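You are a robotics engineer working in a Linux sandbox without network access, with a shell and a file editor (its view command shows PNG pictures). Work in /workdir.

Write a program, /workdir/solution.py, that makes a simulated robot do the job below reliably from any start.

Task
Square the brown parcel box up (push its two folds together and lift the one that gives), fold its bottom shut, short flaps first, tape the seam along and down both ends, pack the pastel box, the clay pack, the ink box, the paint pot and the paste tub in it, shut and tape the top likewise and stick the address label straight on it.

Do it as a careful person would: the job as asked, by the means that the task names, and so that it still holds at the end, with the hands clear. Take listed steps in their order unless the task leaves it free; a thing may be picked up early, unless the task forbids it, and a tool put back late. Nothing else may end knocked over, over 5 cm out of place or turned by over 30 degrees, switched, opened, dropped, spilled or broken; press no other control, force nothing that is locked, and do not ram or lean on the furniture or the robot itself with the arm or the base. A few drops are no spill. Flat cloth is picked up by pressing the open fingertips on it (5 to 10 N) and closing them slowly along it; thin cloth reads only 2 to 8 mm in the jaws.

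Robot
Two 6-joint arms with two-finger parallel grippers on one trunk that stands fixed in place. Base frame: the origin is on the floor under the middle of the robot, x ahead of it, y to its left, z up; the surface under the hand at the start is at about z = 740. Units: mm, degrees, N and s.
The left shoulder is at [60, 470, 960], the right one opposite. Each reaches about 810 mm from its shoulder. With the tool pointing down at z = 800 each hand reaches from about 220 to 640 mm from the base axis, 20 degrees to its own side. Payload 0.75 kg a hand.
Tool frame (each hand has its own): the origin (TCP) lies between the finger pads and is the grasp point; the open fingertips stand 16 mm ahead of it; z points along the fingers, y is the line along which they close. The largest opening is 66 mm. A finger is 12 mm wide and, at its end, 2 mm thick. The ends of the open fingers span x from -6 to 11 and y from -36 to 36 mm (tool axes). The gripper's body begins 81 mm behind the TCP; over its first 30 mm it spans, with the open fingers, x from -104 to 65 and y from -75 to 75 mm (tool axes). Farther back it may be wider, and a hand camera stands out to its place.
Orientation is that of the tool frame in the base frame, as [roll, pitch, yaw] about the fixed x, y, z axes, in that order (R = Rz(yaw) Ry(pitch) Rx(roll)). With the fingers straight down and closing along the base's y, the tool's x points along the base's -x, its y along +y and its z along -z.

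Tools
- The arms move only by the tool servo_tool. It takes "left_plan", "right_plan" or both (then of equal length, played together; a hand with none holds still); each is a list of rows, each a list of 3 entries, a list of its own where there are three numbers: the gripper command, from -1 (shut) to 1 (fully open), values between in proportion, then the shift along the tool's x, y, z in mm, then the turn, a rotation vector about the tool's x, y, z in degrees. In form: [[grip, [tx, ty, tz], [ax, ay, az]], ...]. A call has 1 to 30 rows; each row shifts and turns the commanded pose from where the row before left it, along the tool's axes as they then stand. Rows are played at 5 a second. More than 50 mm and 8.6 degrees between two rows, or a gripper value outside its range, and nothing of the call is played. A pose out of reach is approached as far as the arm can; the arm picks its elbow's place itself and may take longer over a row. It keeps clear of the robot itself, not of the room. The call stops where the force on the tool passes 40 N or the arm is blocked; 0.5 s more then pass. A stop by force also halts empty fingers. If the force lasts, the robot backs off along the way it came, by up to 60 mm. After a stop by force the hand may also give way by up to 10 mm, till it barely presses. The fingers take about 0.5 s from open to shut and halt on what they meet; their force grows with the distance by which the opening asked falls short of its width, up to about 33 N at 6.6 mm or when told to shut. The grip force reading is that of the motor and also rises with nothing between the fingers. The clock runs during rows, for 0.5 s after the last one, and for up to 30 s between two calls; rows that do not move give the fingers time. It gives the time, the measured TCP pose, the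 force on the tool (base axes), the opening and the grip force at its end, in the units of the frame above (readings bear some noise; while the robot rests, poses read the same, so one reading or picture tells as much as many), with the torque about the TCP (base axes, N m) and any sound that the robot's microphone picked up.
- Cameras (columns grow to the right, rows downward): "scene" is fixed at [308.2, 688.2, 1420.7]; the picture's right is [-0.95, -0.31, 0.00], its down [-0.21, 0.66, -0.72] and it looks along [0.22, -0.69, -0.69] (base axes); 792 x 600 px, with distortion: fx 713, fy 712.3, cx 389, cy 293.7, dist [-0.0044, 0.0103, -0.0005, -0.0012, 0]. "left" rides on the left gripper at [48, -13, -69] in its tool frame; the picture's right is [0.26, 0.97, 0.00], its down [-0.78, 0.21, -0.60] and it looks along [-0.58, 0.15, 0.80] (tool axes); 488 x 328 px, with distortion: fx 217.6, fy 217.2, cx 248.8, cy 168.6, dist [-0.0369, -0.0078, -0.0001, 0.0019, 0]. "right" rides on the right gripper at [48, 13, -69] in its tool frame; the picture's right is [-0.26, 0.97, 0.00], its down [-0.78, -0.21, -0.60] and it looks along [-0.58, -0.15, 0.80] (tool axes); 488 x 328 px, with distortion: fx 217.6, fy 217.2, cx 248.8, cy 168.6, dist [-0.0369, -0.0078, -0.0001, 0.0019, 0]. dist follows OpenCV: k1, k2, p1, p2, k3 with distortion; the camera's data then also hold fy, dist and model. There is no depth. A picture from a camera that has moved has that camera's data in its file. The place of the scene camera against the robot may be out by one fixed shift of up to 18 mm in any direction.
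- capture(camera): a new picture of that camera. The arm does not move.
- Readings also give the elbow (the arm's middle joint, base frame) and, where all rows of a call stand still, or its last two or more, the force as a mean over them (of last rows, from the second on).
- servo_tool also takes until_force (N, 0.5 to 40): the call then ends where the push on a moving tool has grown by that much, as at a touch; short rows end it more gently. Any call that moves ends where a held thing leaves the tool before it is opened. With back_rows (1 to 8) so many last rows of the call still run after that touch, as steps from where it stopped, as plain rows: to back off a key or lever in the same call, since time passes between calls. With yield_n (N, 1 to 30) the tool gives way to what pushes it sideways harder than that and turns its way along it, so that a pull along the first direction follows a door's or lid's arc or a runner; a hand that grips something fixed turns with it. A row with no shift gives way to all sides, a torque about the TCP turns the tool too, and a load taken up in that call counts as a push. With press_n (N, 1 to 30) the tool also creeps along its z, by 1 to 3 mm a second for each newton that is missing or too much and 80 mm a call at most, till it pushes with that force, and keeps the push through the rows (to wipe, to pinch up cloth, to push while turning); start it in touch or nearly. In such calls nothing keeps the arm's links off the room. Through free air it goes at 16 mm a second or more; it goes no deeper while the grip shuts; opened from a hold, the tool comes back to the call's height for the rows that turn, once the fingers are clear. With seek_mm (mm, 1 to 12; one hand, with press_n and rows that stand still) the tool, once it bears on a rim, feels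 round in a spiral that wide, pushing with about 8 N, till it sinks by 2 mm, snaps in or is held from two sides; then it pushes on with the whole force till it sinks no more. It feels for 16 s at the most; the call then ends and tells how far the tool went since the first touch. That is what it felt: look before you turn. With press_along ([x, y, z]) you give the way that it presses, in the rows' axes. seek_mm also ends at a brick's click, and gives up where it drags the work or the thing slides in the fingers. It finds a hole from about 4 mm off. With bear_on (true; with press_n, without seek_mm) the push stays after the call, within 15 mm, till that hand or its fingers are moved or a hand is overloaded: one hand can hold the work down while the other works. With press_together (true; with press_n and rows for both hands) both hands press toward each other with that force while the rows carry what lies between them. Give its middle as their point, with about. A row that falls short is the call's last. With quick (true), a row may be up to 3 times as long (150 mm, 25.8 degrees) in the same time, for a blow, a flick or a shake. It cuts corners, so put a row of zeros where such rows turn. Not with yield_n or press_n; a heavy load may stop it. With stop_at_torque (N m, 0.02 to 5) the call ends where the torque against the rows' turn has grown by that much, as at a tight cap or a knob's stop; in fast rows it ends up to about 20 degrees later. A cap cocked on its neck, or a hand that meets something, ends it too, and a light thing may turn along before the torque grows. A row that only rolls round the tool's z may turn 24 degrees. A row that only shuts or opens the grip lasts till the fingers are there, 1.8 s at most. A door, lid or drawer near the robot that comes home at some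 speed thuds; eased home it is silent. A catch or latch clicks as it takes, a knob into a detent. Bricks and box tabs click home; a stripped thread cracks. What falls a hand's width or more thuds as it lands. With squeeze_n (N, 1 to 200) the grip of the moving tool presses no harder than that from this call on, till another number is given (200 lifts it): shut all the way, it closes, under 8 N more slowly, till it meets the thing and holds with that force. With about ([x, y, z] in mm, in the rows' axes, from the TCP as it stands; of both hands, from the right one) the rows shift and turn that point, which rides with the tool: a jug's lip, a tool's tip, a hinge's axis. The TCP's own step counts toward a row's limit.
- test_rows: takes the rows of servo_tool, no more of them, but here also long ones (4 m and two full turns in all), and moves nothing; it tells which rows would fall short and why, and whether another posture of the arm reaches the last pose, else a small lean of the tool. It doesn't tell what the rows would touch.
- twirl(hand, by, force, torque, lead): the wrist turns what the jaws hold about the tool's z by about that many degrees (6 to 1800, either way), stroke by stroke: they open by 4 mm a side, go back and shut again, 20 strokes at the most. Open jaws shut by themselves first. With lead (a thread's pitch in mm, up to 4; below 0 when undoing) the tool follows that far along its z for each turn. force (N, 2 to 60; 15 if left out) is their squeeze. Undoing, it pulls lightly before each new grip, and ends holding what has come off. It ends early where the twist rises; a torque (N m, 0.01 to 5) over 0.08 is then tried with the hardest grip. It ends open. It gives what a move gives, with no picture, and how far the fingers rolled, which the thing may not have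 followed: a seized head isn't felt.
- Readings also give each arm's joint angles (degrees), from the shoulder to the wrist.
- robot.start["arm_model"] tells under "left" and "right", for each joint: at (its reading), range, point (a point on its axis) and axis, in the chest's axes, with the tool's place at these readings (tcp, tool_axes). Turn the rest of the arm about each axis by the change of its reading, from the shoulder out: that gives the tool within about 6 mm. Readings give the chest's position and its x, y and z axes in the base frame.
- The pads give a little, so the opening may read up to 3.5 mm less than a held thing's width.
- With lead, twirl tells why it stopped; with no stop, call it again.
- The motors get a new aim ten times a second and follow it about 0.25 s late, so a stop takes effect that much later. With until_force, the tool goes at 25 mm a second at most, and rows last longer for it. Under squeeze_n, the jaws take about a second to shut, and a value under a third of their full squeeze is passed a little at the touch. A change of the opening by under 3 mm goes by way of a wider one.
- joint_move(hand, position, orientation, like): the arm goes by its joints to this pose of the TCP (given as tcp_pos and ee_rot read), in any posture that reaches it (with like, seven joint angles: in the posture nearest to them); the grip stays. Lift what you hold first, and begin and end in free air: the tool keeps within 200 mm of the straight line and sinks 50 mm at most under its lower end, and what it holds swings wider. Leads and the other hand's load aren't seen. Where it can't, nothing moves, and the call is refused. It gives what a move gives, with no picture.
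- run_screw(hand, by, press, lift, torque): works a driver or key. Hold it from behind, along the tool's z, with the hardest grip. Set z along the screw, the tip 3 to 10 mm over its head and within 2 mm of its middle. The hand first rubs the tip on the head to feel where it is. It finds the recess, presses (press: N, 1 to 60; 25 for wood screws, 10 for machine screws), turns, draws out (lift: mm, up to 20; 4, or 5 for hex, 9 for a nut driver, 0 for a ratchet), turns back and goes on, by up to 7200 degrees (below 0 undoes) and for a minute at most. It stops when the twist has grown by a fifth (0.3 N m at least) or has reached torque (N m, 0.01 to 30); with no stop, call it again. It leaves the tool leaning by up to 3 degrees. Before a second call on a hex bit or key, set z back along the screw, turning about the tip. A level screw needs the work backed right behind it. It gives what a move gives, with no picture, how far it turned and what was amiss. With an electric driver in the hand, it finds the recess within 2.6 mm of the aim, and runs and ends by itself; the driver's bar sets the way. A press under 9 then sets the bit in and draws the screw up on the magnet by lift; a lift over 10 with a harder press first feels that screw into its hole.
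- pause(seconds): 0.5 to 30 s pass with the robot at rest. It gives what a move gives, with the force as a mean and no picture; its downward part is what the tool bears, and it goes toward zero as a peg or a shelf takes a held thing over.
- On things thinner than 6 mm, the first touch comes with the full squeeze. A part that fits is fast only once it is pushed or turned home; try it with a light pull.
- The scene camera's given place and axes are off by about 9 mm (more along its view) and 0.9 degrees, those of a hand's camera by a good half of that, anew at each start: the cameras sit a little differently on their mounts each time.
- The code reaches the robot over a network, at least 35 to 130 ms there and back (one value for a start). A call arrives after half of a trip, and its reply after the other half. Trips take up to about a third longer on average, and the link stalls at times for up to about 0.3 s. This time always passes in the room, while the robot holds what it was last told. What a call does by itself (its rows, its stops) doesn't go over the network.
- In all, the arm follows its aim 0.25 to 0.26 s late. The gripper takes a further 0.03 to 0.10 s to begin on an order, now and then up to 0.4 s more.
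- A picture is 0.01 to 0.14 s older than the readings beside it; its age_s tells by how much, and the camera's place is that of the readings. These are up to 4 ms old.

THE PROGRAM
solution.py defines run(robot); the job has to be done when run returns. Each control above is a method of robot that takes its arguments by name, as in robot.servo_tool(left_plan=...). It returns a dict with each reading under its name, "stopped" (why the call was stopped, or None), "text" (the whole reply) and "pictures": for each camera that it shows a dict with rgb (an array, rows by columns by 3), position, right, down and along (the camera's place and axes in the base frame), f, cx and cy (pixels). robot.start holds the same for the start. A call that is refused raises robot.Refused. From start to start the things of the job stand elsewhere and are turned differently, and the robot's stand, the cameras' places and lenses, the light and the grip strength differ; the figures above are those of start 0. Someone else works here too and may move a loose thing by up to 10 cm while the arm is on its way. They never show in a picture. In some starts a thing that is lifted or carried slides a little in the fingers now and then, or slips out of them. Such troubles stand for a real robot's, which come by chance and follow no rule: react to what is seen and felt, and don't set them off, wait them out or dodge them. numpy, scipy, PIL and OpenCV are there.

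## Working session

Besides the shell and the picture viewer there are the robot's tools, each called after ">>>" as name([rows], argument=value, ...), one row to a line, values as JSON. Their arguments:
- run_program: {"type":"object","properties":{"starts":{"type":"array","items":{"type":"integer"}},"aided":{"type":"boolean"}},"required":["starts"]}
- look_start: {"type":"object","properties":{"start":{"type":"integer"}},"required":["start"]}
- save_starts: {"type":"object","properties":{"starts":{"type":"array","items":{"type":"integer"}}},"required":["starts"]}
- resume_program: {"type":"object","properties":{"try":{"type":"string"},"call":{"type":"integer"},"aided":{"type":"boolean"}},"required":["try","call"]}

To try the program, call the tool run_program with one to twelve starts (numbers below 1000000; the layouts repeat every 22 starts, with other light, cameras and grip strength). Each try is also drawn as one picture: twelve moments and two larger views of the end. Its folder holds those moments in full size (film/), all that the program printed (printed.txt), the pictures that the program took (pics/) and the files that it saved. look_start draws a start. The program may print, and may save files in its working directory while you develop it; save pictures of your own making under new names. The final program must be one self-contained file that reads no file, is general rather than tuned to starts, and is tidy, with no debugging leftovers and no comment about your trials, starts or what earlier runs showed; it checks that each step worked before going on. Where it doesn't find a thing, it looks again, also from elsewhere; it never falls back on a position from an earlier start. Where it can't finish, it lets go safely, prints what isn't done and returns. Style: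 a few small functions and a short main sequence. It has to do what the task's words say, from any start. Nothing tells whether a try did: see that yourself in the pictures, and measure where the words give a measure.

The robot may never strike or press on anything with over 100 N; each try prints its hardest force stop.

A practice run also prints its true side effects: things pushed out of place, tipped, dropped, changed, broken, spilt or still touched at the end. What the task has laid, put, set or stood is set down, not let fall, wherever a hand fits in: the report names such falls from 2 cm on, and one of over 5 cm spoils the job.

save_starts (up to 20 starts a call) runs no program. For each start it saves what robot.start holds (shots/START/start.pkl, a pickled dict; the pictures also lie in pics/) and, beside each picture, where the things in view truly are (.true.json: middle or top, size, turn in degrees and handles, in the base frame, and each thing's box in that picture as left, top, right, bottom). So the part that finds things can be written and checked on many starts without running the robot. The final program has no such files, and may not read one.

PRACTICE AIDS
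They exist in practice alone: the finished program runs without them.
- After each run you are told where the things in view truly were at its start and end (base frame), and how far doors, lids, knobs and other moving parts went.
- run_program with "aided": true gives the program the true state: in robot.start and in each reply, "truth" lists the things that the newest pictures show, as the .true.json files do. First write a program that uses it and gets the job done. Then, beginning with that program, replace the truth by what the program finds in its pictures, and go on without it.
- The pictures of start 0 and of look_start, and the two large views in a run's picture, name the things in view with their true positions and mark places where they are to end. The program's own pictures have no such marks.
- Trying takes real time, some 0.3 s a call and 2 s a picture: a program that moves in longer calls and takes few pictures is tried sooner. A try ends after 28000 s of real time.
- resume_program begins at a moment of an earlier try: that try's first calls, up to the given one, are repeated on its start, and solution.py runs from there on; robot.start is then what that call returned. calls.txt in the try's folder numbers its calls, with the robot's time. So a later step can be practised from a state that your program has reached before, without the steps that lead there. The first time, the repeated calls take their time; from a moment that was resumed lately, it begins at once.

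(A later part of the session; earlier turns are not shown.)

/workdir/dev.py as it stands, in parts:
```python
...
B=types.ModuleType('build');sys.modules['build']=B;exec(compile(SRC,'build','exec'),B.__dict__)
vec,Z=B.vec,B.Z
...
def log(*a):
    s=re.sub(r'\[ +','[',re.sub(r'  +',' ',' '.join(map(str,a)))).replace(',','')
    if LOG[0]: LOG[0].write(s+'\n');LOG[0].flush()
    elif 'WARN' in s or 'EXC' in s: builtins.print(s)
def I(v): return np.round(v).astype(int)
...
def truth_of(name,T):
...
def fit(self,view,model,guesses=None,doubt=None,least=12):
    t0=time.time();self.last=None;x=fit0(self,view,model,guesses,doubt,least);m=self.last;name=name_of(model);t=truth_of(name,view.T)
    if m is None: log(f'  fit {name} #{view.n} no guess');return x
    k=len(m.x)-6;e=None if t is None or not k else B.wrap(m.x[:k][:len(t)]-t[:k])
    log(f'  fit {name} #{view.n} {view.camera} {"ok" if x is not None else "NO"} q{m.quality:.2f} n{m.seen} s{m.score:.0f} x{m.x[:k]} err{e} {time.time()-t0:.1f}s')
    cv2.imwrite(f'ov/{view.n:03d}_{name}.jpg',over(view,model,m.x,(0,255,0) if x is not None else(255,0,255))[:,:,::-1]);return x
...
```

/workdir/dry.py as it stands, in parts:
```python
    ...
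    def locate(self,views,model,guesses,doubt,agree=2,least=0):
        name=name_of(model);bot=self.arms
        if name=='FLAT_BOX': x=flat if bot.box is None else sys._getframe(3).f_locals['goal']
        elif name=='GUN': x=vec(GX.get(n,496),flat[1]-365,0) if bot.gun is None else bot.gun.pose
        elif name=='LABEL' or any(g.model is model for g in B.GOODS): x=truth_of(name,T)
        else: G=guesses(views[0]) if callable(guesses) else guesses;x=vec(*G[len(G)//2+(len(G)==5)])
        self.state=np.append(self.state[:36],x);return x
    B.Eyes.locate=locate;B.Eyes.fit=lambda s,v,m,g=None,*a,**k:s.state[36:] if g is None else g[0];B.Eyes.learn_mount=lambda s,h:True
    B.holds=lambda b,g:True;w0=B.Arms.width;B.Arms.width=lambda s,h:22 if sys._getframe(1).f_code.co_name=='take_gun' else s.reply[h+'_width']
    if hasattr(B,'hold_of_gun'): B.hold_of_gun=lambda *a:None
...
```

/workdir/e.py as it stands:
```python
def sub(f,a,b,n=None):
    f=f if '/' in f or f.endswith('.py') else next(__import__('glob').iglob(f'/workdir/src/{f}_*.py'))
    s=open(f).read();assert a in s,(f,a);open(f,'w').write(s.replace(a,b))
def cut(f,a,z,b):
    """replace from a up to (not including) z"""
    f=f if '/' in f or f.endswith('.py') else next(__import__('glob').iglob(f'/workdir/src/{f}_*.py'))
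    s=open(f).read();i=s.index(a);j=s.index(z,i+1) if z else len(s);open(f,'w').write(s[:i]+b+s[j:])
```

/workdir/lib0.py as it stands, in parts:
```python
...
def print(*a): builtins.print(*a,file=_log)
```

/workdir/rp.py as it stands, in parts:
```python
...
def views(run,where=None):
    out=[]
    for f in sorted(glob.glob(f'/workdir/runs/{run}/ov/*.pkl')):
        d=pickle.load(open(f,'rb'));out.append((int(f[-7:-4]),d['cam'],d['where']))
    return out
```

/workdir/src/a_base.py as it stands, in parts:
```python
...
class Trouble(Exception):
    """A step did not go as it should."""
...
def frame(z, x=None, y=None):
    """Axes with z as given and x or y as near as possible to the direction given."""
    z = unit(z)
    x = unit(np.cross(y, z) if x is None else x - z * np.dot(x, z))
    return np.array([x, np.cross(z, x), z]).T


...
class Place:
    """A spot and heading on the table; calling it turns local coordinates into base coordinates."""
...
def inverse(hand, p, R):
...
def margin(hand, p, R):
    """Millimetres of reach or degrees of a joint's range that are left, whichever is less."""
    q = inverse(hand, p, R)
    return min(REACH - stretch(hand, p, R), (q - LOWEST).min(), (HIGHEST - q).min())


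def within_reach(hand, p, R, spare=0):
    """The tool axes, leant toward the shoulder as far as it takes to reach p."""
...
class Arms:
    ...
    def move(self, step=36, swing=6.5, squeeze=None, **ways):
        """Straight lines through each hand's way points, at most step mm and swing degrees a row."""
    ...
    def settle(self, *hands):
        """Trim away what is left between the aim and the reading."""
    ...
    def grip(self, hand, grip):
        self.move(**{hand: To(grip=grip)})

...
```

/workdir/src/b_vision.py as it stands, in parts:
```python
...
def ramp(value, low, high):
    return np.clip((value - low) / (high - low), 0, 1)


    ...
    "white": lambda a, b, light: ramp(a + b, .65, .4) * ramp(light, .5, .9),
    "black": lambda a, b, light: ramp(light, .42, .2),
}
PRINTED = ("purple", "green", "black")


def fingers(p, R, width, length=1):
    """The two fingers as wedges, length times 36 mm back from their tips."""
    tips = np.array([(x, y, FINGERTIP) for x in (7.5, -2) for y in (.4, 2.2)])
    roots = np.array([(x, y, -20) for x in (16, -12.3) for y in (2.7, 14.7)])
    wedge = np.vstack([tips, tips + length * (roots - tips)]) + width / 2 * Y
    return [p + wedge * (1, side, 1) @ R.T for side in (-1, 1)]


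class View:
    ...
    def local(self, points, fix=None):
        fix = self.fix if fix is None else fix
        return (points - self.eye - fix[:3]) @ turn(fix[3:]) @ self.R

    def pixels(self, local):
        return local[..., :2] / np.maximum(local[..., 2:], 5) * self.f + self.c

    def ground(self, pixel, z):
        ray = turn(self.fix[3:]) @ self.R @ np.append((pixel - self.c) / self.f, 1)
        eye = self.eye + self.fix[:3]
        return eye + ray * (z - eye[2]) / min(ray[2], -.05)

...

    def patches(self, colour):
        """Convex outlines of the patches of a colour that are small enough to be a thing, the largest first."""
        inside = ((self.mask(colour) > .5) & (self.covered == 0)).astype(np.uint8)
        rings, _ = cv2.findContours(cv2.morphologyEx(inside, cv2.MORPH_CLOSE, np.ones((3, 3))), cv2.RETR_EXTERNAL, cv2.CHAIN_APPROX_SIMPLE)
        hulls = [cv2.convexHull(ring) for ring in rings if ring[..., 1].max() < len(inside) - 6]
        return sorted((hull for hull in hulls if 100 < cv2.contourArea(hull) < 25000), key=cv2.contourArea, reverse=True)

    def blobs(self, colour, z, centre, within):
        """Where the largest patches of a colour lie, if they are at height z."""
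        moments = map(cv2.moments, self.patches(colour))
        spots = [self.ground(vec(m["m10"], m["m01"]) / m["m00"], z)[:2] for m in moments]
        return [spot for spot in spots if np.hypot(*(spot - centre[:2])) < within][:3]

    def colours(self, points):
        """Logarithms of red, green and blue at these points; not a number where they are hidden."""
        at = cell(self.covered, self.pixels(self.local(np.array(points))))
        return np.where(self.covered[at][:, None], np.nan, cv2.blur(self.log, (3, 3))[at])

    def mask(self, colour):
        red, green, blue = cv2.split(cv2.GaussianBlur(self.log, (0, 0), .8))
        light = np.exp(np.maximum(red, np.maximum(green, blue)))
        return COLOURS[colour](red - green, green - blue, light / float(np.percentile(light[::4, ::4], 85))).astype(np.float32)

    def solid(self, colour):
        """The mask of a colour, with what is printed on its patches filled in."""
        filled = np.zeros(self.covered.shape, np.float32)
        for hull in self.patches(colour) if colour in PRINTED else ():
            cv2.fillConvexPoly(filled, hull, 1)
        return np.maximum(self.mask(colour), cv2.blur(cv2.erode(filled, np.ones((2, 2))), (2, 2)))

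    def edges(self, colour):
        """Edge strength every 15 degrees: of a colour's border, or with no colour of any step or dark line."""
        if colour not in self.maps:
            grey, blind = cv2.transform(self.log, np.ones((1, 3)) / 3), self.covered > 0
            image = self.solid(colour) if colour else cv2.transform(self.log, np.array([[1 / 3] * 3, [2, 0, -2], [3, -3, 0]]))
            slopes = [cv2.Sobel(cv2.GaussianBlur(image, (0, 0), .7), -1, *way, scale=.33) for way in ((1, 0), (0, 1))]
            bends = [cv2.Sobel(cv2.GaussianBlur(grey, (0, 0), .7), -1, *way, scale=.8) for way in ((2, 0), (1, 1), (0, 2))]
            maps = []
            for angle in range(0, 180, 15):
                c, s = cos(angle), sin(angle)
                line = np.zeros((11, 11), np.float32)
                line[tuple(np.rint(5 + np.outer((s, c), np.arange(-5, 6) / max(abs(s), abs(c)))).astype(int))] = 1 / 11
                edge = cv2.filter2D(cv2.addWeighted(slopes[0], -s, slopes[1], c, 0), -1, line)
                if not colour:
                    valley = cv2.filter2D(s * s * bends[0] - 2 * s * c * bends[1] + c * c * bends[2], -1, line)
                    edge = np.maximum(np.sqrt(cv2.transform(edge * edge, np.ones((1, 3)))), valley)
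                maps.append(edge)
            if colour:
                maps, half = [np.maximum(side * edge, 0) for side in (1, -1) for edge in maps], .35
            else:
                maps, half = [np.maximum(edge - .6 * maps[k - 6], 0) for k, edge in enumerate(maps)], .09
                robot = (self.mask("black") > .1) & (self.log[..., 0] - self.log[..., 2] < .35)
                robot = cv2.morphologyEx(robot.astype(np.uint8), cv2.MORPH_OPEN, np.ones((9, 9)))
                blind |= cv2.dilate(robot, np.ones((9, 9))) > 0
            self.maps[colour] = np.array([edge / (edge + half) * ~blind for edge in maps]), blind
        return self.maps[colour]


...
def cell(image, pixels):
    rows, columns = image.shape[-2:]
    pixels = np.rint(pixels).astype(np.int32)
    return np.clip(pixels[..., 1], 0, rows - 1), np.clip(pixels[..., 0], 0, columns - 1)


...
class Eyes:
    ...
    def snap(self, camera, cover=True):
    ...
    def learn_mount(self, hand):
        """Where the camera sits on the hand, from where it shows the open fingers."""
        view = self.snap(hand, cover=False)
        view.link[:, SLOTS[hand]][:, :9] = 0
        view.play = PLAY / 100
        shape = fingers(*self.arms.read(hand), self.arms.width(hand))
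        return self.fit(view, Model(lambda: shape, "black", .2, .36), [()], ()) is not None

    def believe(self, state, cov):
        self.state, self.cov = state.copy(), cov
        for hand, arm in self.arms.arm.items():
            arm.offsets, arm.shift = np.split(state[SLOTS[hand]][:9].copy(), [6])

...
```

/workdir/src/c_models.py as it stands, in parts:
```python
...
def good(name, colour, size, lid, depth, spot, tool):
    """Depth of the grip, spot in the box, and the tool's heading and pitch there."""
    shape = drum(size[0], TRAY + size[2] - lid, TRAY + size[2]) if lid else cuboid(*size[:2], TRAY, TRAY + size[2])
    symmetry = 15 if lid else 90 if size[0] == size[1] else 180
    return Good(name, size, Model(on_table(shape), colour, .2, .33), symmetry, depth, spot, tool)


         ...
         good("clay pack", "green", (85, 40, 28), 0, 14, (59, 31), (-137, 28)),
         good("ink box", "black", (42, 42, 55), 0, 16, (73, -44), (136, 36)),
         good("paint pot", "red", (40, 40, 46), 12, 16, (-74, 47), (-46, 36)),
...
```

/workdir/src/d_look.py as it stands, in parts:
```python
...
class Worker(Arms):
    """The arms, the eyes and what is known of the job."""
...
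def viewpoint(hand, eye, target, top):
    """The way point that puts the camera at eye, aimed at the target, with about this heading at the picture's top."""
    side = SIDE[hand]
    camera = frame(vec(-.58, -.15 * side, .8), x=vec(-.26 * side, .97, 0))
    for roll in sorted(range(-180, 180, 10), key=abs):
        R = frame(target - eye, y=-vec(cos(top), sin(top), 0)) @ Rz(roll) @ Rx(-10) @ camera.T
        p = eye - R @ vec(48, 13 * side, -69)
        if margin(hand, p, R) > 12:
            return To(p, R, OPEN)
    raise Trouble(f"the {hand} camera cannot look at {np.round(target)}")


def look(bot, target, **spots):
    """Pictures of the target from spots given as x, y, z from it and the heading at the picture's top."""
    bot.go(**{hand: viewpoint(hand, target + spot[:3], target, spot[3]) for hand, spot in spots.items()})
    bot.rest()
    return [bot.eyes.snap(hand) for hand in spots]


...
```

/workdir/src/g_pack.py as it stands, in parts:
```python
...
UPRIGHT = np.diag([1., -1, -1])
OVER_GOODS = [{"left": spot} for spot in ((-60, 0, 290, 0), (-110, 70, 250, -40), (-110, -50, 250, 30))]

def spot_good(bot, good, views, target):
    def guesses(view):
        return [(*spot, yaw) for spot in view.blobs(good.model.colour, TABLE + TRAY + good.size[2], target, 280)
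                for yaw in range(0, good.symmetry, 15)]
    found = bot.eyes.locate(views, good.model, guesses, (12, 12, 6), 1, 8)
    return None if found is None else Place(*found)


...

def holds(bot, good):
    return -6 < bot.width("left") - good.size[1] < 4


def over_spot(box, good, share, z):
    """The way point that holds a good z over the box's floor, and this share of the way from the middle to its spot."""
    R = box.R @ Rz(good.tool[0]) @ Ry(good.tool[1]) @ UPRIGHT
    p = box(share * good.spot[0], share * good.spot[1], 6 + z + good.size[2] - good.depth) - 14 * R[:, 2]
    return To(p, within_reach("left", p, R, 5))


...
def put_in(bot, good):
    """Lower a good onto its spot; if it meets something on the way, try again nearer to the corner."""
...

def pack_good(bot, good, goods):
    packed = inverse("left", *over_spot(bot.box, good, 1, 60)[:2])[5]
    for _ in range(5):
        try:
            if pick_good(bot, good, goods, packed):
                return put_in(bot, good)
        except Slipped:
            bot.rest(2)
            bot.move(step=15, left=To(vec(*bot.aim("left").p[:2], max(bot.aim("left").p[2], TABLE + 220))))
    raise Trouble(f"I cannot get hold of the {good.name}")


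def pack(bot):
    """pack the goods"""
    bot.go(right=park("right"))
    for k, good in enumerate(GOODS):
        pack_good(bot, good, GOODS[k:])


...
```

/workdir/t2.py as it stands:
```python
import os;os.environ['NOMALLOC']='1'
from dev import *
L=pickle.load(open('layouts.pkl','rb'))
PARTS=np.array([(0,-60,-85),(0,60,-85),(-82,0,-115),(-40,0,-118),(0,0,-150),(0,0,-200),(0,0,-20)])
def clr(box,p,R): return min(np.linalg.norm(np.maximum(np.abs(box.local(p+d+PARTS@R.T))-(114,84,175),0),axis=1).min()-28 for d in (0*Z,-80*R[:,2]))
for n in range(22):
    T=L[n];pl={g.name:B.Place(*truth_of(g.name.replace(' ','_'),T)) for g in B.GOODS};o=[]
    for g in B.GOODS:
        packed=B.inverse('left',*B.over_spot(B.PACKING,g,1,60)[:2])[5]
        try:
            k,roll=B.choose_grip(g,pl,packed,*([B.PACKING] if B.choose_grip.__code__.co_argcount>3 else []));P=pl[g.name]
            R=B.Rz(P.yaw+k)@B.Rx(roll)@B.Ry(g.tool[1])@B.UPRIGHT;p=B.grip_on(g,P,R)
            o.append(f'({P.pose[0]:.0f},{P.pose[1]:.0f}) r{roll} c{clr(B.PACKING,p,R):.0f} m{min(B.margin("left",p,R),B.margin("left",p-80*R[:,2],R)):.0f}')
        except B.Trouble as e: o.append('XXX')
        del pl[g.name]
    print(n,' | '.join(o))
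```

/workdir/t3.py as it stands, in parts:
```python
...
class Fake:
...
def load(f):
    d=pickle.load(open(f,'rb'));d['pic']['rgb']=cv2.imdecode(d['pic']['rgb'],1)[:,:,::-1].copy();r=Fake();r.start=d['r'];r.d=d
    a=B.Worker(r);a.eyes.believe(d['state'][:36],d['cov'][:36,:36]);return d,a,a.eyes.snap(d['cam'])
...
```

View /workdir/v/a.png

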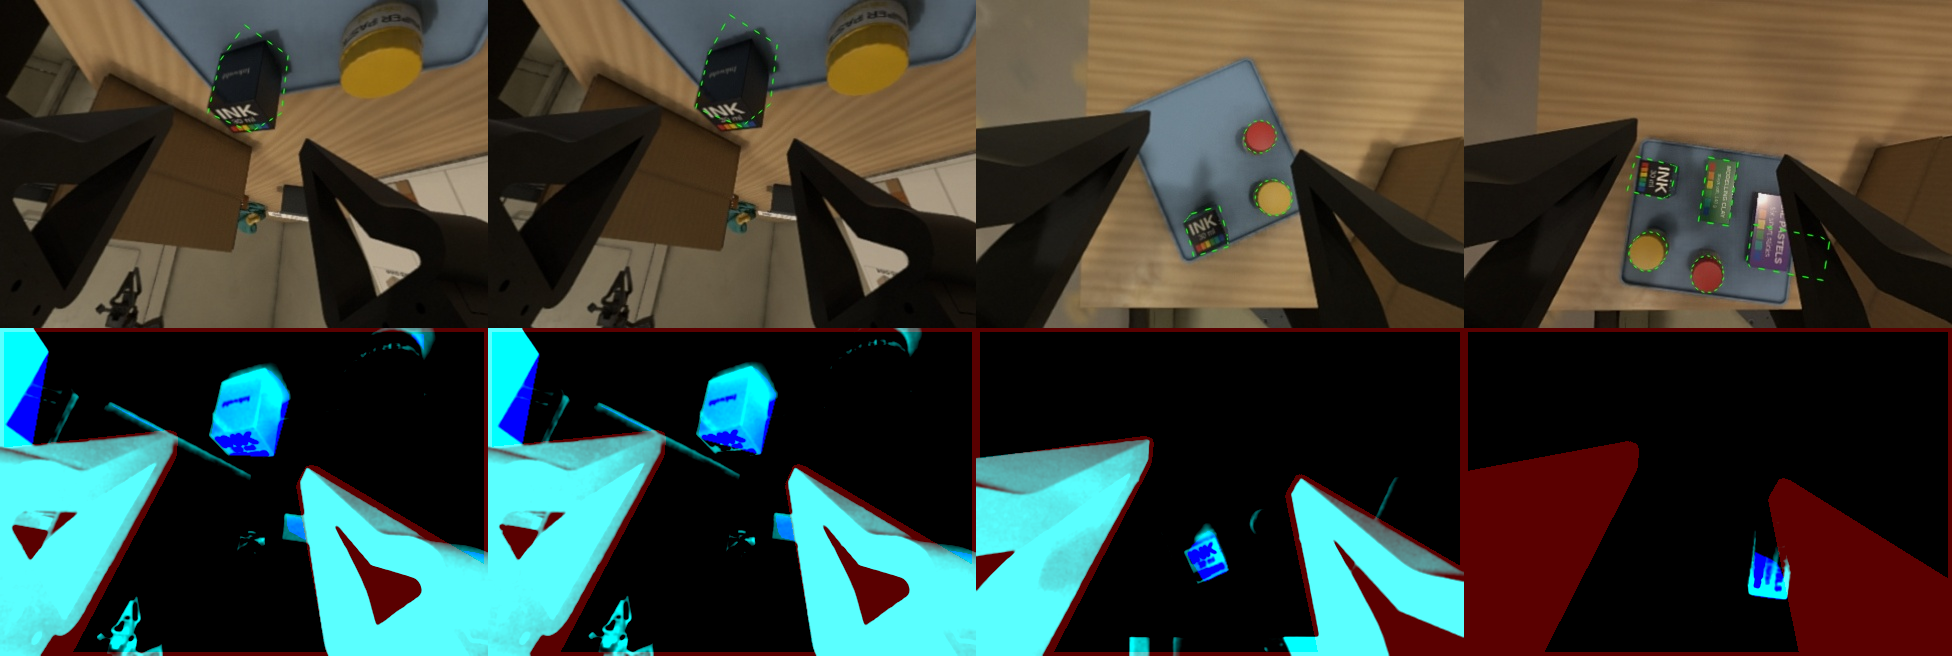

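```bash
cd /workdir; ls shots | tr '\n' ' '; cat > t4.py <<'E'
from t3 import *
def stats(v,t,tag):
    g=B.GOODS[2];P=v.pixels(v.local(np.vstack(g.model.groups(*t))));m=np.zeros(v.covered.shape,np.uint8);cv2.fillConvexPoly(m,cv2.convexHull(P.astype(np.int32)),1)
    ins=(cv2.erode(m,np.ones((9,9)))>0)&(v.covered==0);out=(cv2.dilate(m,np.ones((41,41)))>0)&(cv2.dilate(m,np.ones((9,9)))==0)&(v.covered==0)
    r,gr,b=cv2.split(cv2.GaussianBlur(v.log,(0,0),.8));L=np.exp(np.maximum(r,np.maximum(gr,b)));L/=np.percentile(L[::4,::4],85);c=r-b
    if ins.sum()<100: return
    k=ins&(L<.45);s=out&(c<-.1);sd=s&(L<=np.percentile(L[s],8)) if s.sum()>30 else s
    f=lambda x,p:I(100*np.percentile(x,p)) if len(x) else None
    print(tag,'ink L',f(L[k],[10,50,85]),'c',f(c[k],[10,50,90]),'tray L',f(L[s],[2,8,50]),'c',f(c[s],[50]),'shadow c',f(c[sd],[10,50,90]))
for r,n in [('086_start8',323),('086_start8',320),('083_start0',249),('083_start0',261),('086_start16',210),('083_start9',273),('083_start9',278)]:
    d,a,v=load(f'runs/{r}/ov/{n}.pkl');stats(v,truth_of('ink_box',d['T']),r+str(n))
L=pickle.load(open('layouts.pkl','rb'))
for n in sorted(map(int,os.listdir('shots')))[:24]:
    s=pickle.load(open(f'shots/{n}/start.pkl','rb'));r=Fake();r.start=s;r.d={'pic':s['pictures']['left']};a=B.Worker(r);stats(a.eyes.snap('left'),truth_of('ink_box',L[n%22]),n)
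E
python3 t4.py
```

```text
0 1 10 11 12 13 14 15 16 17 18 19 2 20 21 22 23 24 25 26 27 28 29 3 30 31 32 33 34 35 36 37 38 39 4 5 6 7 8 9 086_start8323 ink L [18 24 28] c [-25 -15  27] tray L [34 47 74] c [-21] shadow c [-24 -17 -13]
086_start8320 ink L [28 31 40] c [-22   7  22] tray L [41 52 69] c [-20] shadow c [-28 -19 -16]
083_start0249 ink L [17 30 39] c [-16  14  26] tray L [42 49 67] c [-22] shadow c [-25 -20 -18]
083_start0261 ink L [19 21 28] c [-11   8  19] tray L [42 47 68] c [-24] shadow c [-34 -24 -22]
086_start16210 ink L [28 34 41] c [-7 20 38] tray L [46 49 60] c [-17] shadow c [-20 -14 -12]
083_start9273 ink L [25 29 39] c [ 9 22 33] tray L [41 52 72] c [-16] shadow c [-22 -18 -11]
083_start9278 ink L [25 30 36] c [-17  24  53] tray L [51 57 71] c [-19] shadow c [-22 -19 -17]
0 ink L [21 26 36] c [-24  -2  32] tray L [31 36 49] c [-23] shadow c [-26 -22 -14]
1 ink L [31 34 40] c [-30 -20   3] tray L [60 67 81] c [-31] shadow c [-32 -24 -14]
2 ink L [28 34 42] c [-25  -7  28] tray L [28 34 60] c [-22] shadow c [-30 -22 -15]
3 ink L [27 36 42] c [-11  13  26] tray L [33 46 62] c [-26] shadow c [-32 -23 -13]
5 ink L [22 30 39] c [-18   7  25] tray L [30 34 57] c [-22] shadow c [-26 -20 -12]
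6 ink L [28 36 40] c [-25  -6  20] tray L [51 58 72] c [-22] shadow c [-25 -19 -13]
7 ink L [29 37 42] c [-18   5  36] tray L [34 36 59] c [-20] shadow c [-22 -17 -12]
8 ink L [28 31 41] c [-18   1  21] tray L [52 57 67] c [-21] shadow c [-20 -18 -12]
10 ink L [21 28 38] c [-26  13  44] tray L [18 31 49] c [-25] shadow c [-27 -24 -15]
11 ink L [20 22 36] c [-22   3  21] tray L [47 57 69] c [-24] shadow c [-25 -23 -12]
13 ink L [32 35 39] c [-29 -16   1] tray L [34 52 82] c [-34] shadow c [-36 -30 -19]
14 ink L [23 28 39] c [-19   1  43] tray L [36 47 70] c [-18] shadow c [-17 -15 -12]
16 ink L [24 26 29] c [-17  -9  14] tray L [41 45 59] c [-19] shadow c [-46 -15 -13]
17 ink L [20 28 39] c [-18  13  30] tray L [22 30 47] c [-25] shadow c [-32 -18 -13]
19 ink L [19 29 41] c [-5 16 44] tray L [22 35 70] c [-23] shadow c [-29 -25 -16]
20 ink L [21 33 38] c [-27 -21  12] tray L [54 61 75] c [-26] shadow c [-25 -19 -13]
21 ink L [28 32 37] c [-24 -17  13] tray L [35 54 66] c [-21] shadow c [-21 -17 -12]
22 ink L [29 34 40] c [-14  10  20] tray L [47 52 64] c [-19] shadow c [-22 -19 -13]
23 ink L [26 30 36] c [-34   3  46] tray L [61 66 83] c [-34] shadow c [-34 -28 -17]
```

```bash
cd /workdir; cat > p.py <<'E'
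from e import *
cut('b','    def patches(','    def colours(','''    def blobs(self, colour, z, centre, within):
        """Where the largest patches of a colour lie, if they are at height z."""
        patches = ((self.mask(colour) > .6) & (self.covered == 0)).astype(np.uint8)
        _, _, stats, middles = cv2.connectedComponentsWithStats(cv2.morphologyEx(patches, cv2.MORPH_CLOSE, np.ones((5, 5))))
        spots = [self.ground(middles[k], z)[:2] for k in 1 + np.argsort(-stats[1:, 4]) if stats[k, 4] > 100]
        return [spot for spot in spots if np.hypot(*(spot - centre[:2])) < within][:3]

''')
cut('b','    def solid(','    def edges(','')
sub('b','self.solid(colour)','self.mask(colour)')
sub('b','''        return COLOURS[colour](red - green, green - blue, light / float(np.percentile(light[::4, ::4], 85))).astype(np.float32)
''','''        mask = COLOURS[colour](red - green, green - blue, light / float(np.percentile(light[::4, ::4], 85))).astype(np.float32)
        letter = cv2.getStructuringElement(cv2.MORPH_ELLIPSE, (11, 11))
        return cv2.morphologyEx(mask, cv2.MORPH_CLOSE, letter) if colour in PRINTED else mask
''')
sub('b','''.42, .2),
}
PRINTED = ("purple", "green", "black")''','''.42, .2),
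    "dark": lambda a, b, light: ramp(np.log(light), -.1, -1.6),
}
PRINTED = ("purple", "green", "dark")''')
sub('c','"ink box", "black"','"ink box", "dark"')
E
python3 p.py; python3 t3.py '08[36]' | sed 's/ | paint.*//; s/^\(.\{10,15\}\) paint.*//' | grep . | cut -c1-130
```

```text
83s0_211 look paste q0.66 n17 [-1 -1 2] | clay q0.67 n16 [-3 -1 -1] | ink b q0.36 n16 [-3 -2 3]
83s0_216 pick paste q0.72 n36 [-1 -2 0] | paste q0.68 n9 [1 4 0]
83s0_231 look clay q0.67 n16 [-2 -1 1] | ink b q0.36 n16 [-2 -1 -6]
83s0_235 pick clay q0.71 n31 [0 -2 0]
83s0_249 look ink b q0.36 n16 [-3 -1 -6]
83s0_253 look ink b q0.26 n16 [-3 6 -39]
83s0_257 look ink b q0.38 n18 [-2 -1 4]
83s0_261 pick ink b q0.51 n26 [-1 -1 1]
83s0_297 look paste q0.60 n13 [-1 -1 0]
83s0_301 pick paste q0.69 n17 [-3 0 0]
83s9_237 look paste q0.67 n18 [-5 -5 -2] | clay q0.61 n14 [-4 -4 -3] | ink b q0.26 n12 [-12 3 26]
83s9_243 pick paste q0.71 n36 [-4 -5 -1] | paste q0.62 n7 [-1 -6 0]
83s9_255 look clay q0.60 n15 [-5 -5 -3] | ink b q0.36 n14 [-4 -4 -3]
83s9_258 pick clay q0.68 n31 [-4 -8 -1]
83s9_273 look ink b q0.28 n13 [-11 -1 -20]
83s9_278 pick ink b q0.53 n26 [-5 -5 -2]
83s9_315 look paste q0.56 n15 [-5 -3 0]
83s9_318 pick paste q0.67 n17 [-7 -4 0]
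86s16_210 look paste q0.53 n9 [-32 -20 87] | clay q0.41 n14 [-6 1 -1] | ink b q0.40 n17 [-2 0 4]
86s8_278 look paste q0.63 n18 [-1 4 -1] | clay q0.51 n16 [0 2 1] | ink b q0.17 n8 [-147 -27 -26]
86s8_282 pick paste q0.70 n33 [-3 -1 -1] | paste q0.68 n8 [-3 1 0]
86s8_296 look clay q0.52 n16 [1 3 2] | ink b q0.26 n6 [-159 -37 17]
86s8_300 pick clay q0.69 n29 [3 8 0]
86s8_316 look ink b q0.23 n7 [-155 -30 -26]
86s8_320 look ink b q0.40 n12 [0 2 -1]
86s8_323 pick ink b q0.33 n25 [-1 12 -17]
86s8_327 look ink b q0.26 n13 [5 14 -11]
86s8_331 look ink b q0.38 n11 [0 3 0]
86s8_334 pick ink b q0.34 n25 [-1 12 -17]
86s8_338 look ink b q0.23 n7 [-154 -30 -26]
86s8_342 look ink b q0.39 n11 [0 3 0]
86s8_347 pick ink b q0.32 n25 [-1 14 -17]
86s8_351 look ink b q0.21 n8 [-154 -31 -26]
86s8_355 look ink b q0.39 n11 [0 4 0]
86s8_358 pick ink b q0.27 n26 [-15 29 -22]
86s8_362 look ink b q0.19 n7 [-153 -33 -41]
86s8_366 look ink b q0.39 n11 [0 3 0]
86s8_369 pick ink b q0.33 n25 [-1 13 -17]
```

```bash
cd /workdir; cat > t4.py <<'E'
from t3 import *
L=pickle.load(open('layouts.pkl','rb'));g=B.GOODS[2];D=[]
for r,n in [('086_start8',323),('086_start8',320),('083_start0',249),('083_start0',257),('083_start0',261),('086_start16',210),('083_start9',273),('083_start9',278)]:
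    d,a,v=load(f'runs/{r}/ov/{n}.pkl');D.append((f'{r[-2:]}.{n}',a,v,truth_of('ink_box',d['T']),a.eyes.state,a.eyes.cov,None))
for n in range(40):
    s=pickle.load(open(f'shots/{n}/start.pkl','rb'));r=Fake();r.start=s;r.d={'pic':s['pictures']['left']};a=B.Worker(r);a.eyes.learn_mount('left');v=a.eyes.snap('left');t=truth_of('ink_box',L[n%22])
    P=v.local(np.vstack(g.model.groups(*t)))
    if v.covered[B.cell(v.covered,v.pixels(P))].sum()>0: continue
    ok=[B.spot_good(a,h,[v],vec(520,310,770)) is not None for h in B.GOODS[3:]]
    D.append((str(n),a,v,t,a.eyes.state,a.eyes.cov,n))
R=B.ramp
V={'thr':lambda a,b,l:R(l,.42,.2),'log6':lambda a,b,l:R(np.log(l),-.5,-1.3),'log5':lambda a,b,l:R(np.log(l),-.7,-1.3),'chroma':lambda a,b,l:R(np.log(l)-np.clip(a+b,-.3,0)*1.5,-.35,-1.1)}
for k,fn in V.items():
    B.COLOURS['dark']=fn;o=[]
    for tag,a,v,t,st,cov,n in D:
        v.maps={};a.eyes.believe(st,cov);v.fix=v.link@st[:36]
        G=[(*s,y) for s in v.blobs('dark',740+34,t,60) for y in range(0,90,15)];a.eyes.last=None
        a.eyes.fit(v,g.model,G,(10,10,6),8);m=a.eyes.last
        if m is None: o.append('none');continue
        o.append(f'{m.quality*100:.0f}/{np.hypot(*(m.x[:2]-t[:2])):.0f}/{(m.x[2]-t[2]+45)%90-45:.0f}')
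    print(k,*o)
print([d[0] for d in D])
E
python3 t4.py
```

```text
thr 42/0/-10 42/13/-15 39/4/5 49/3/3 64/2/0 40/7/-3 53/5/-3 59/7/-2 54/6/5 none 53/30/-2 44/18/11 35/4/3 42/11/6 35/19/3 41/3/-12 56/15/-2 59/5/-6 none 55/21/4 40/39/-16 40/8/12 45/30/7 44/17/-4 56/17/7 none 31/13/1 43/16/11 36/26/-14 none 50/16/-7 62/24/5 36/17/-3 38/25/-11 45/18/-8 40/14/-7
log6 47/2/-0 46/2/-1 51/3/2 48/2/2 61/2/1 55/2/3 26/30/27 65/7/-2 49/4/4 46/14/-6 54/29/-1 55/16/9 46/4/2 53/6/2 50/17/3 54/4/2 55/16/-2 62/3/-5 45/20/-4 50/23/4 49/42/-14 52/11/10 58/26/-6 56/14/-4 48/17/1 49/13/-1 50/3/6 57/16/-1 51/22/2 52/9/2 55/12/-5 56/30/5 49/17/-3 47/24/4 51/16/-7 43/12/4
log5 46/2/0 46/9/-25 53/3/3 52/3/1 65/2/0 55/2/3 25/30/27 67/7/-2 55/4/4 44/14/-3 57/28/-2 55/17/1 48/3/3 54/10/6 50/19/3 52/4/-12 60/15/-1 65/3/-6 41/20/-4 55/22/4 48/45/-4 49/9/12 55/27/7 53/14/-4 54/18/7 46/12/8 46/3/-0 55/16/-1 50/23/2 49/12/2 57/13/-5 64/26/5 47/17/-4 42/24/4 52/17/-7 45/12/4
chroma 49/4/-0 53/1/-2 57/3/4 56/2/1 64/2/0 56/2/3 23/31/27 68/7/-2 57/3/4 45/9/-6 57/27/-1 59/13/2 48/3/2 54/12/6 54/16/3 56/4/-11 62/14/-2 64/3/-5 40/21/-3 54/20/4 54/37/-13 57/16/9 61/26/-6 58/11/-3 53/18/8 49/6/7 59/4/5 59/12/-1 55/19/1 54/5/2 59/12/-5 57/31/5 50/18/-3 49/23/4 54/13/6 51/12/3
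['t8.323', 't8.320', 't0.249', 't0.257', 't0.261', '16.210', 't9.273', 't9.278', '0', '1', '2', '3', '5', '6', '7', '8', '10', '11', '13', '17', '19', '20', '21', '23', '24', '25', '27', '28', '29', '30', '33', '34', '35', '36', '38', '39']
```

```bash
cd /workdir; cat > p.py <<'E'
from e import *
sub('b','ramp(np.log(light), -.1, -1.6)','ramp(np.log(light), -.5, -1.3)')
sub('b','self.mask(colour) > .6','self.mask(colour) > .5')
sub('c','colour, .2, .33)','colour, .2, .38)')
cut('d','''    for roll in sorted(range(-180''','''    raise Trouble(f"the {hand} camera''','''    for spot in np.linspace(eye, vec(380, -side * 200, 1030), 8):
        for roll in sorted(range(-180, 180, 10), key=abs):
            R = frame(target - spot, y=-vec(cos(top), sin(top), 0)) @ Rz(roll) @ Rx(-10) @ camera.T
            p = spot - R @ vec(48, 13 * side, -69)
            if margin(hand, p, R) > 12:
                return To(p, R, OPEN)
''')
cut('g','OVER_GOODS =','def holds(','''OVER_TRAY = vec(520, 310, TABLE + 30)
OVER_GOODS = ((-60, 0, 290, 0), (-90, 70, 220, -30), (-90, -50, 220, 20), (20, 50, 240, -20))
BULK = np.array([(0, -60, -85), (0, 60, -85), (-82, 0, -115), (-40, 0, -118), (0, 0, -150), (0, 0, -200), (0, 0, -20)])


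def colour_spots(view, good):
    return view.blobs(good.model.colour, good.model.groups(0, 0, 0)[0][:, 2].mean(), OVER_TRAY, 280)


def find_good(bot, good, first):
    """Look over the tray, and then straight at what seems to be the good, until two pictures agree."""
    def guesses(view):
        return [(*spot, yaw) for spot in colour_spots(view, good) for yaw in range(0, good.symmetry, 15)]
    target, bot.views = OVER_TRAY, []
    for k in range(first, first + 8):
        bot.views = look(bot, target, left=OVER_GOODS[k % 4]) + bot.views[:2]
        found = bot.eyes.locate(bot.views, good.model, guesses, (12, 12, 6))
        if found is not None:
            return Place(*found)
        glimpse = bot.eyes.locate(bot.views[:1], good.model, guesses, (12, 12, 6), 1, 6)
        target = OVER_TRAY if glimpse is None else vec(*glimpse[:2], OVER_TRAY[2])
    raise Trouble(f"I cannot find the {good.name}")


def grip_on(good, place, R):
    return place(0, 0, TRAY + good.size[2] - good.depth) - 14 * R[:, 2]


def choose_grip(good, place, others, box):
    """The tool axes that reach the good with least roll, clear of the others and the box, and turn least on the way."""
    options, packed = [], inverse("left", *over_spot(box, good, 1, 60)[:2])[5]
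    for k in range(0, 360, good.symmetry):
        for roll in range(-30, 31, 6):
            R = Rz(place.yaw + k) @ Rx(roll) @ Ry(good.tool[1]) @ UPRIGHT
            p = grip_on(good, place, R)
            if min(margin("left", p, R), margin("left", p - 80 * R[:, 2], R), margin("left", p + 100 * Z, R)) > 6:
                parts = p + np.array([(52, -13, -60), (0, 36, 10), (0, -36, 10)]) @ R.T
                room = min([max(np.hypot(*(part - top)[:2]) - 35, part[2] - top[2]) for part in parts for top in others] + [20])
                bulk = box.local(p + np.vstack([BULK, BULK - 80 * Z]) @ R.T)
                gap = np.linalg.norm(np.maximum(np.abs(bulk) - (114, 84, BOTTOM), 0), axis=1).min() - 28
                options.append((abs(roll) + abs(inverse("left", p, R)[5] - packed) / 30 - room - 1.5 * min(gap, 25), R))
    if not options:
        raise Trouble(f"the {good.name} is out of reach")
    return min(options, key=lambda option: option[0])[1]


def pick_good(bot, good, others, attempt):
    """Grip a good after a close last look; tells whether it is in the fingers."""
    place = find_good(bot, good, attempt)
    tops = [vec(*spot, TABLE + TRAY + other.size[2]) for other in others for view in bot.views for spot in colour_spots(view, other)[:1]]
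    R = choose_grip(good, place, tops, bot.box)
    p = grip_on(good, place, R)
    bot.go(left=To(p - 80 * R[:, 2] + 90 * Z, within_reach("left", p - 80 * R[:, 2] + 90 * Z, R, 15), OPEN))
    bot.move(left=To(p - 80 * R[:, 2], R))
    bot.settle("left")
    found = bot.eyes.fit(bot.eyes.snap("left"), good.model, [place.pose], (6, 6, 3), 8)
    if found is not None:
        R = Rz(found[2] - place.yaw) @ R
        p = grip_on(good, Place(*found), R)
        bot.move(step=15, left=[To(p - 55 * R[:, 2], R), To(p)])
        bot.settle("left")
        bot.grip("left", SHUT)
        if not holds(bot, good):
            bot.grip("left", OPEN)
    bot.move(left=[To(bot.aim("left").p + 40 * Z), To(p + 205 * Z, within_reach("left", p + 205 * Z, R, 15))])
    return holds(bot, good)


''')
cut('g','def pack_good(','        except Slipped','''def pack_good(bot, good, others):
    for attempt in range(5):
        try:
            if pick_good(bot, good, others, attempt):
                return put_in(bot, good)
''')
sub('g','GOODS[k:]','GOODS[k + 1:]')
sub('g','within_reach("left", p, R, 5)','within_reach("left", p, R, 9)')
sub('t2.py',"k,roll=B.choose_grip(g,pl,packed,*([B.PACKING] if B.choose_grip.__code__.co_argcount>3 else []));P=pl[g.name]","P=pl[g.name];R=B.choose_grip(g,P,[pl[h.name](0,0,6+h.size[2]) for h in B.GOODS if h.name in pl and h is not g],B.PACKING);roll=round(np.degrees(np.arcsin(R[2,1])))")
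sub('t2.py',"R=B.Rz(P.yaw+k)@B.Rx(roll)@B.Ry(g.tool[1])@B.UPRIGHT;","")
sub('dry.py',"B.holds=","B.colour_spots=lambda *a:[];B.holds=")
E
python3 p.py; python3 t2.py | sed 's/([0-9,]*) //g' | awk '{printf "%s  ;;  ", $0} NR%2==0{print ""}'; NOMALLOC=1 python3 dry.py 16 10 7 2>&1 | cut -c1-170
```

```text
0 r0 c235 m28 | r0 c126 m24 | r0 c177 m24 | r0 c43 m25 | r0 c109 m37  ;;  1 r0 c152 m26 | r0 c77 m21 | r0 c223 m24 | r0 c185 m10 | r0 c298 m18  ;;  
2 r0 c227 m24 | r0 c129 m13 | r0 c148 m33 | r0 c61 m12 | r0 c110 m24  ;;  3 r0 c92 m25 | r0 c84 m34 | r0 c121 m30 | r0 c110 m9 | r0 c203 m28  ;;  
4 r0 c216 m29 | r0 c126 m20 | r0 c156 m21 | r0 c223 m11 | r0 c244 m9  ;;  5 r0 c246 m23 | r0 c145 m15 | r0 c169 m29 | r0 c71 m23 | r0 c125 m35  ;;  
6 r0 c163 m36 | r0 c51 m36 | r0 c147 m25 | r0 c161 m15 | r0 c232 m24  ;;  7 r-18 c123 m9 | r0 c138 m13 | r0 c200 m6 | r0 c39 m15 | r0 c161 m28  ;;  
8 r0 c198 m29 | r0 c48 m32 | r0 c81 m6 | r0 c150 m10 | r0 c202 m23  ;;  9 r0 c145 m6 | r0 c156 m23 | r0 c277 m27 | r0 c52 m15 | r0 c172 m35  ;;  
10 r0 c126 m21 | r0 c94 m30 | r0 c195 m39 | r0 c72 m13 | r0 c91 m28  ;;  11 r0 c211 m17 | r0 c106 m19 | r0 c147 m29 | r0 c145 m8 | r0 c214 m13  ;;  
12 r0 c186 m14 | r0 c82 m13 | r0 c118 m32 | r0 c107 m15 | r0 c163 m9  ;;  13 r0 c85 m16 | r0 c135 m21 | r0 c206 m26 | r0 c93 m28 | r0 c279 m19  ;;  
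14 r0 c141 m28 | r0 c181 m20 | r0 c245 m8 | r0 c128 m21 | r0 c317 m10  ;;  15 r0 c45 m6 | r-12 c144 m10 | r0 c274 m20 | r0 c68 m22 | r0 c250 m23  ;;  
16 r0 c23 m15 | r6 c63 m10 | r0 c248 m36 | r0 c27 m7 | r0 c216 m33  ;;  17 r0 c164 m32 | r0 c78 m31 | r0 c155 m29 | r0 c66 m6 | r0 c64 m20  ;;  
18 r-6 c119 m8 | r0 c134 m20 | r0 c259 m23 | r0 c33 m14 | r0 c155 m37  ;;  19 r0 c118 m17 | r0 c166 m23 | r0 c236 m26 | r0 c118 m31 | r0 c308 m17  ;;  
20 r0 c139 m9 | r0 c34 m19 | r0 c76 m19 | r0 c87 m14 | r0 c138 m23  ;;  21 r0 c208 m33 | r0 c84 m31 | r0 c43 m19 | r0 c161 m11 | r0 c251 m10  ;;  
-- 16
DONE 17s
sim s 742.2
-- 10
DONE 18s
sim s 762.8
-- 7
DONE 18s
sim s 749.1
```

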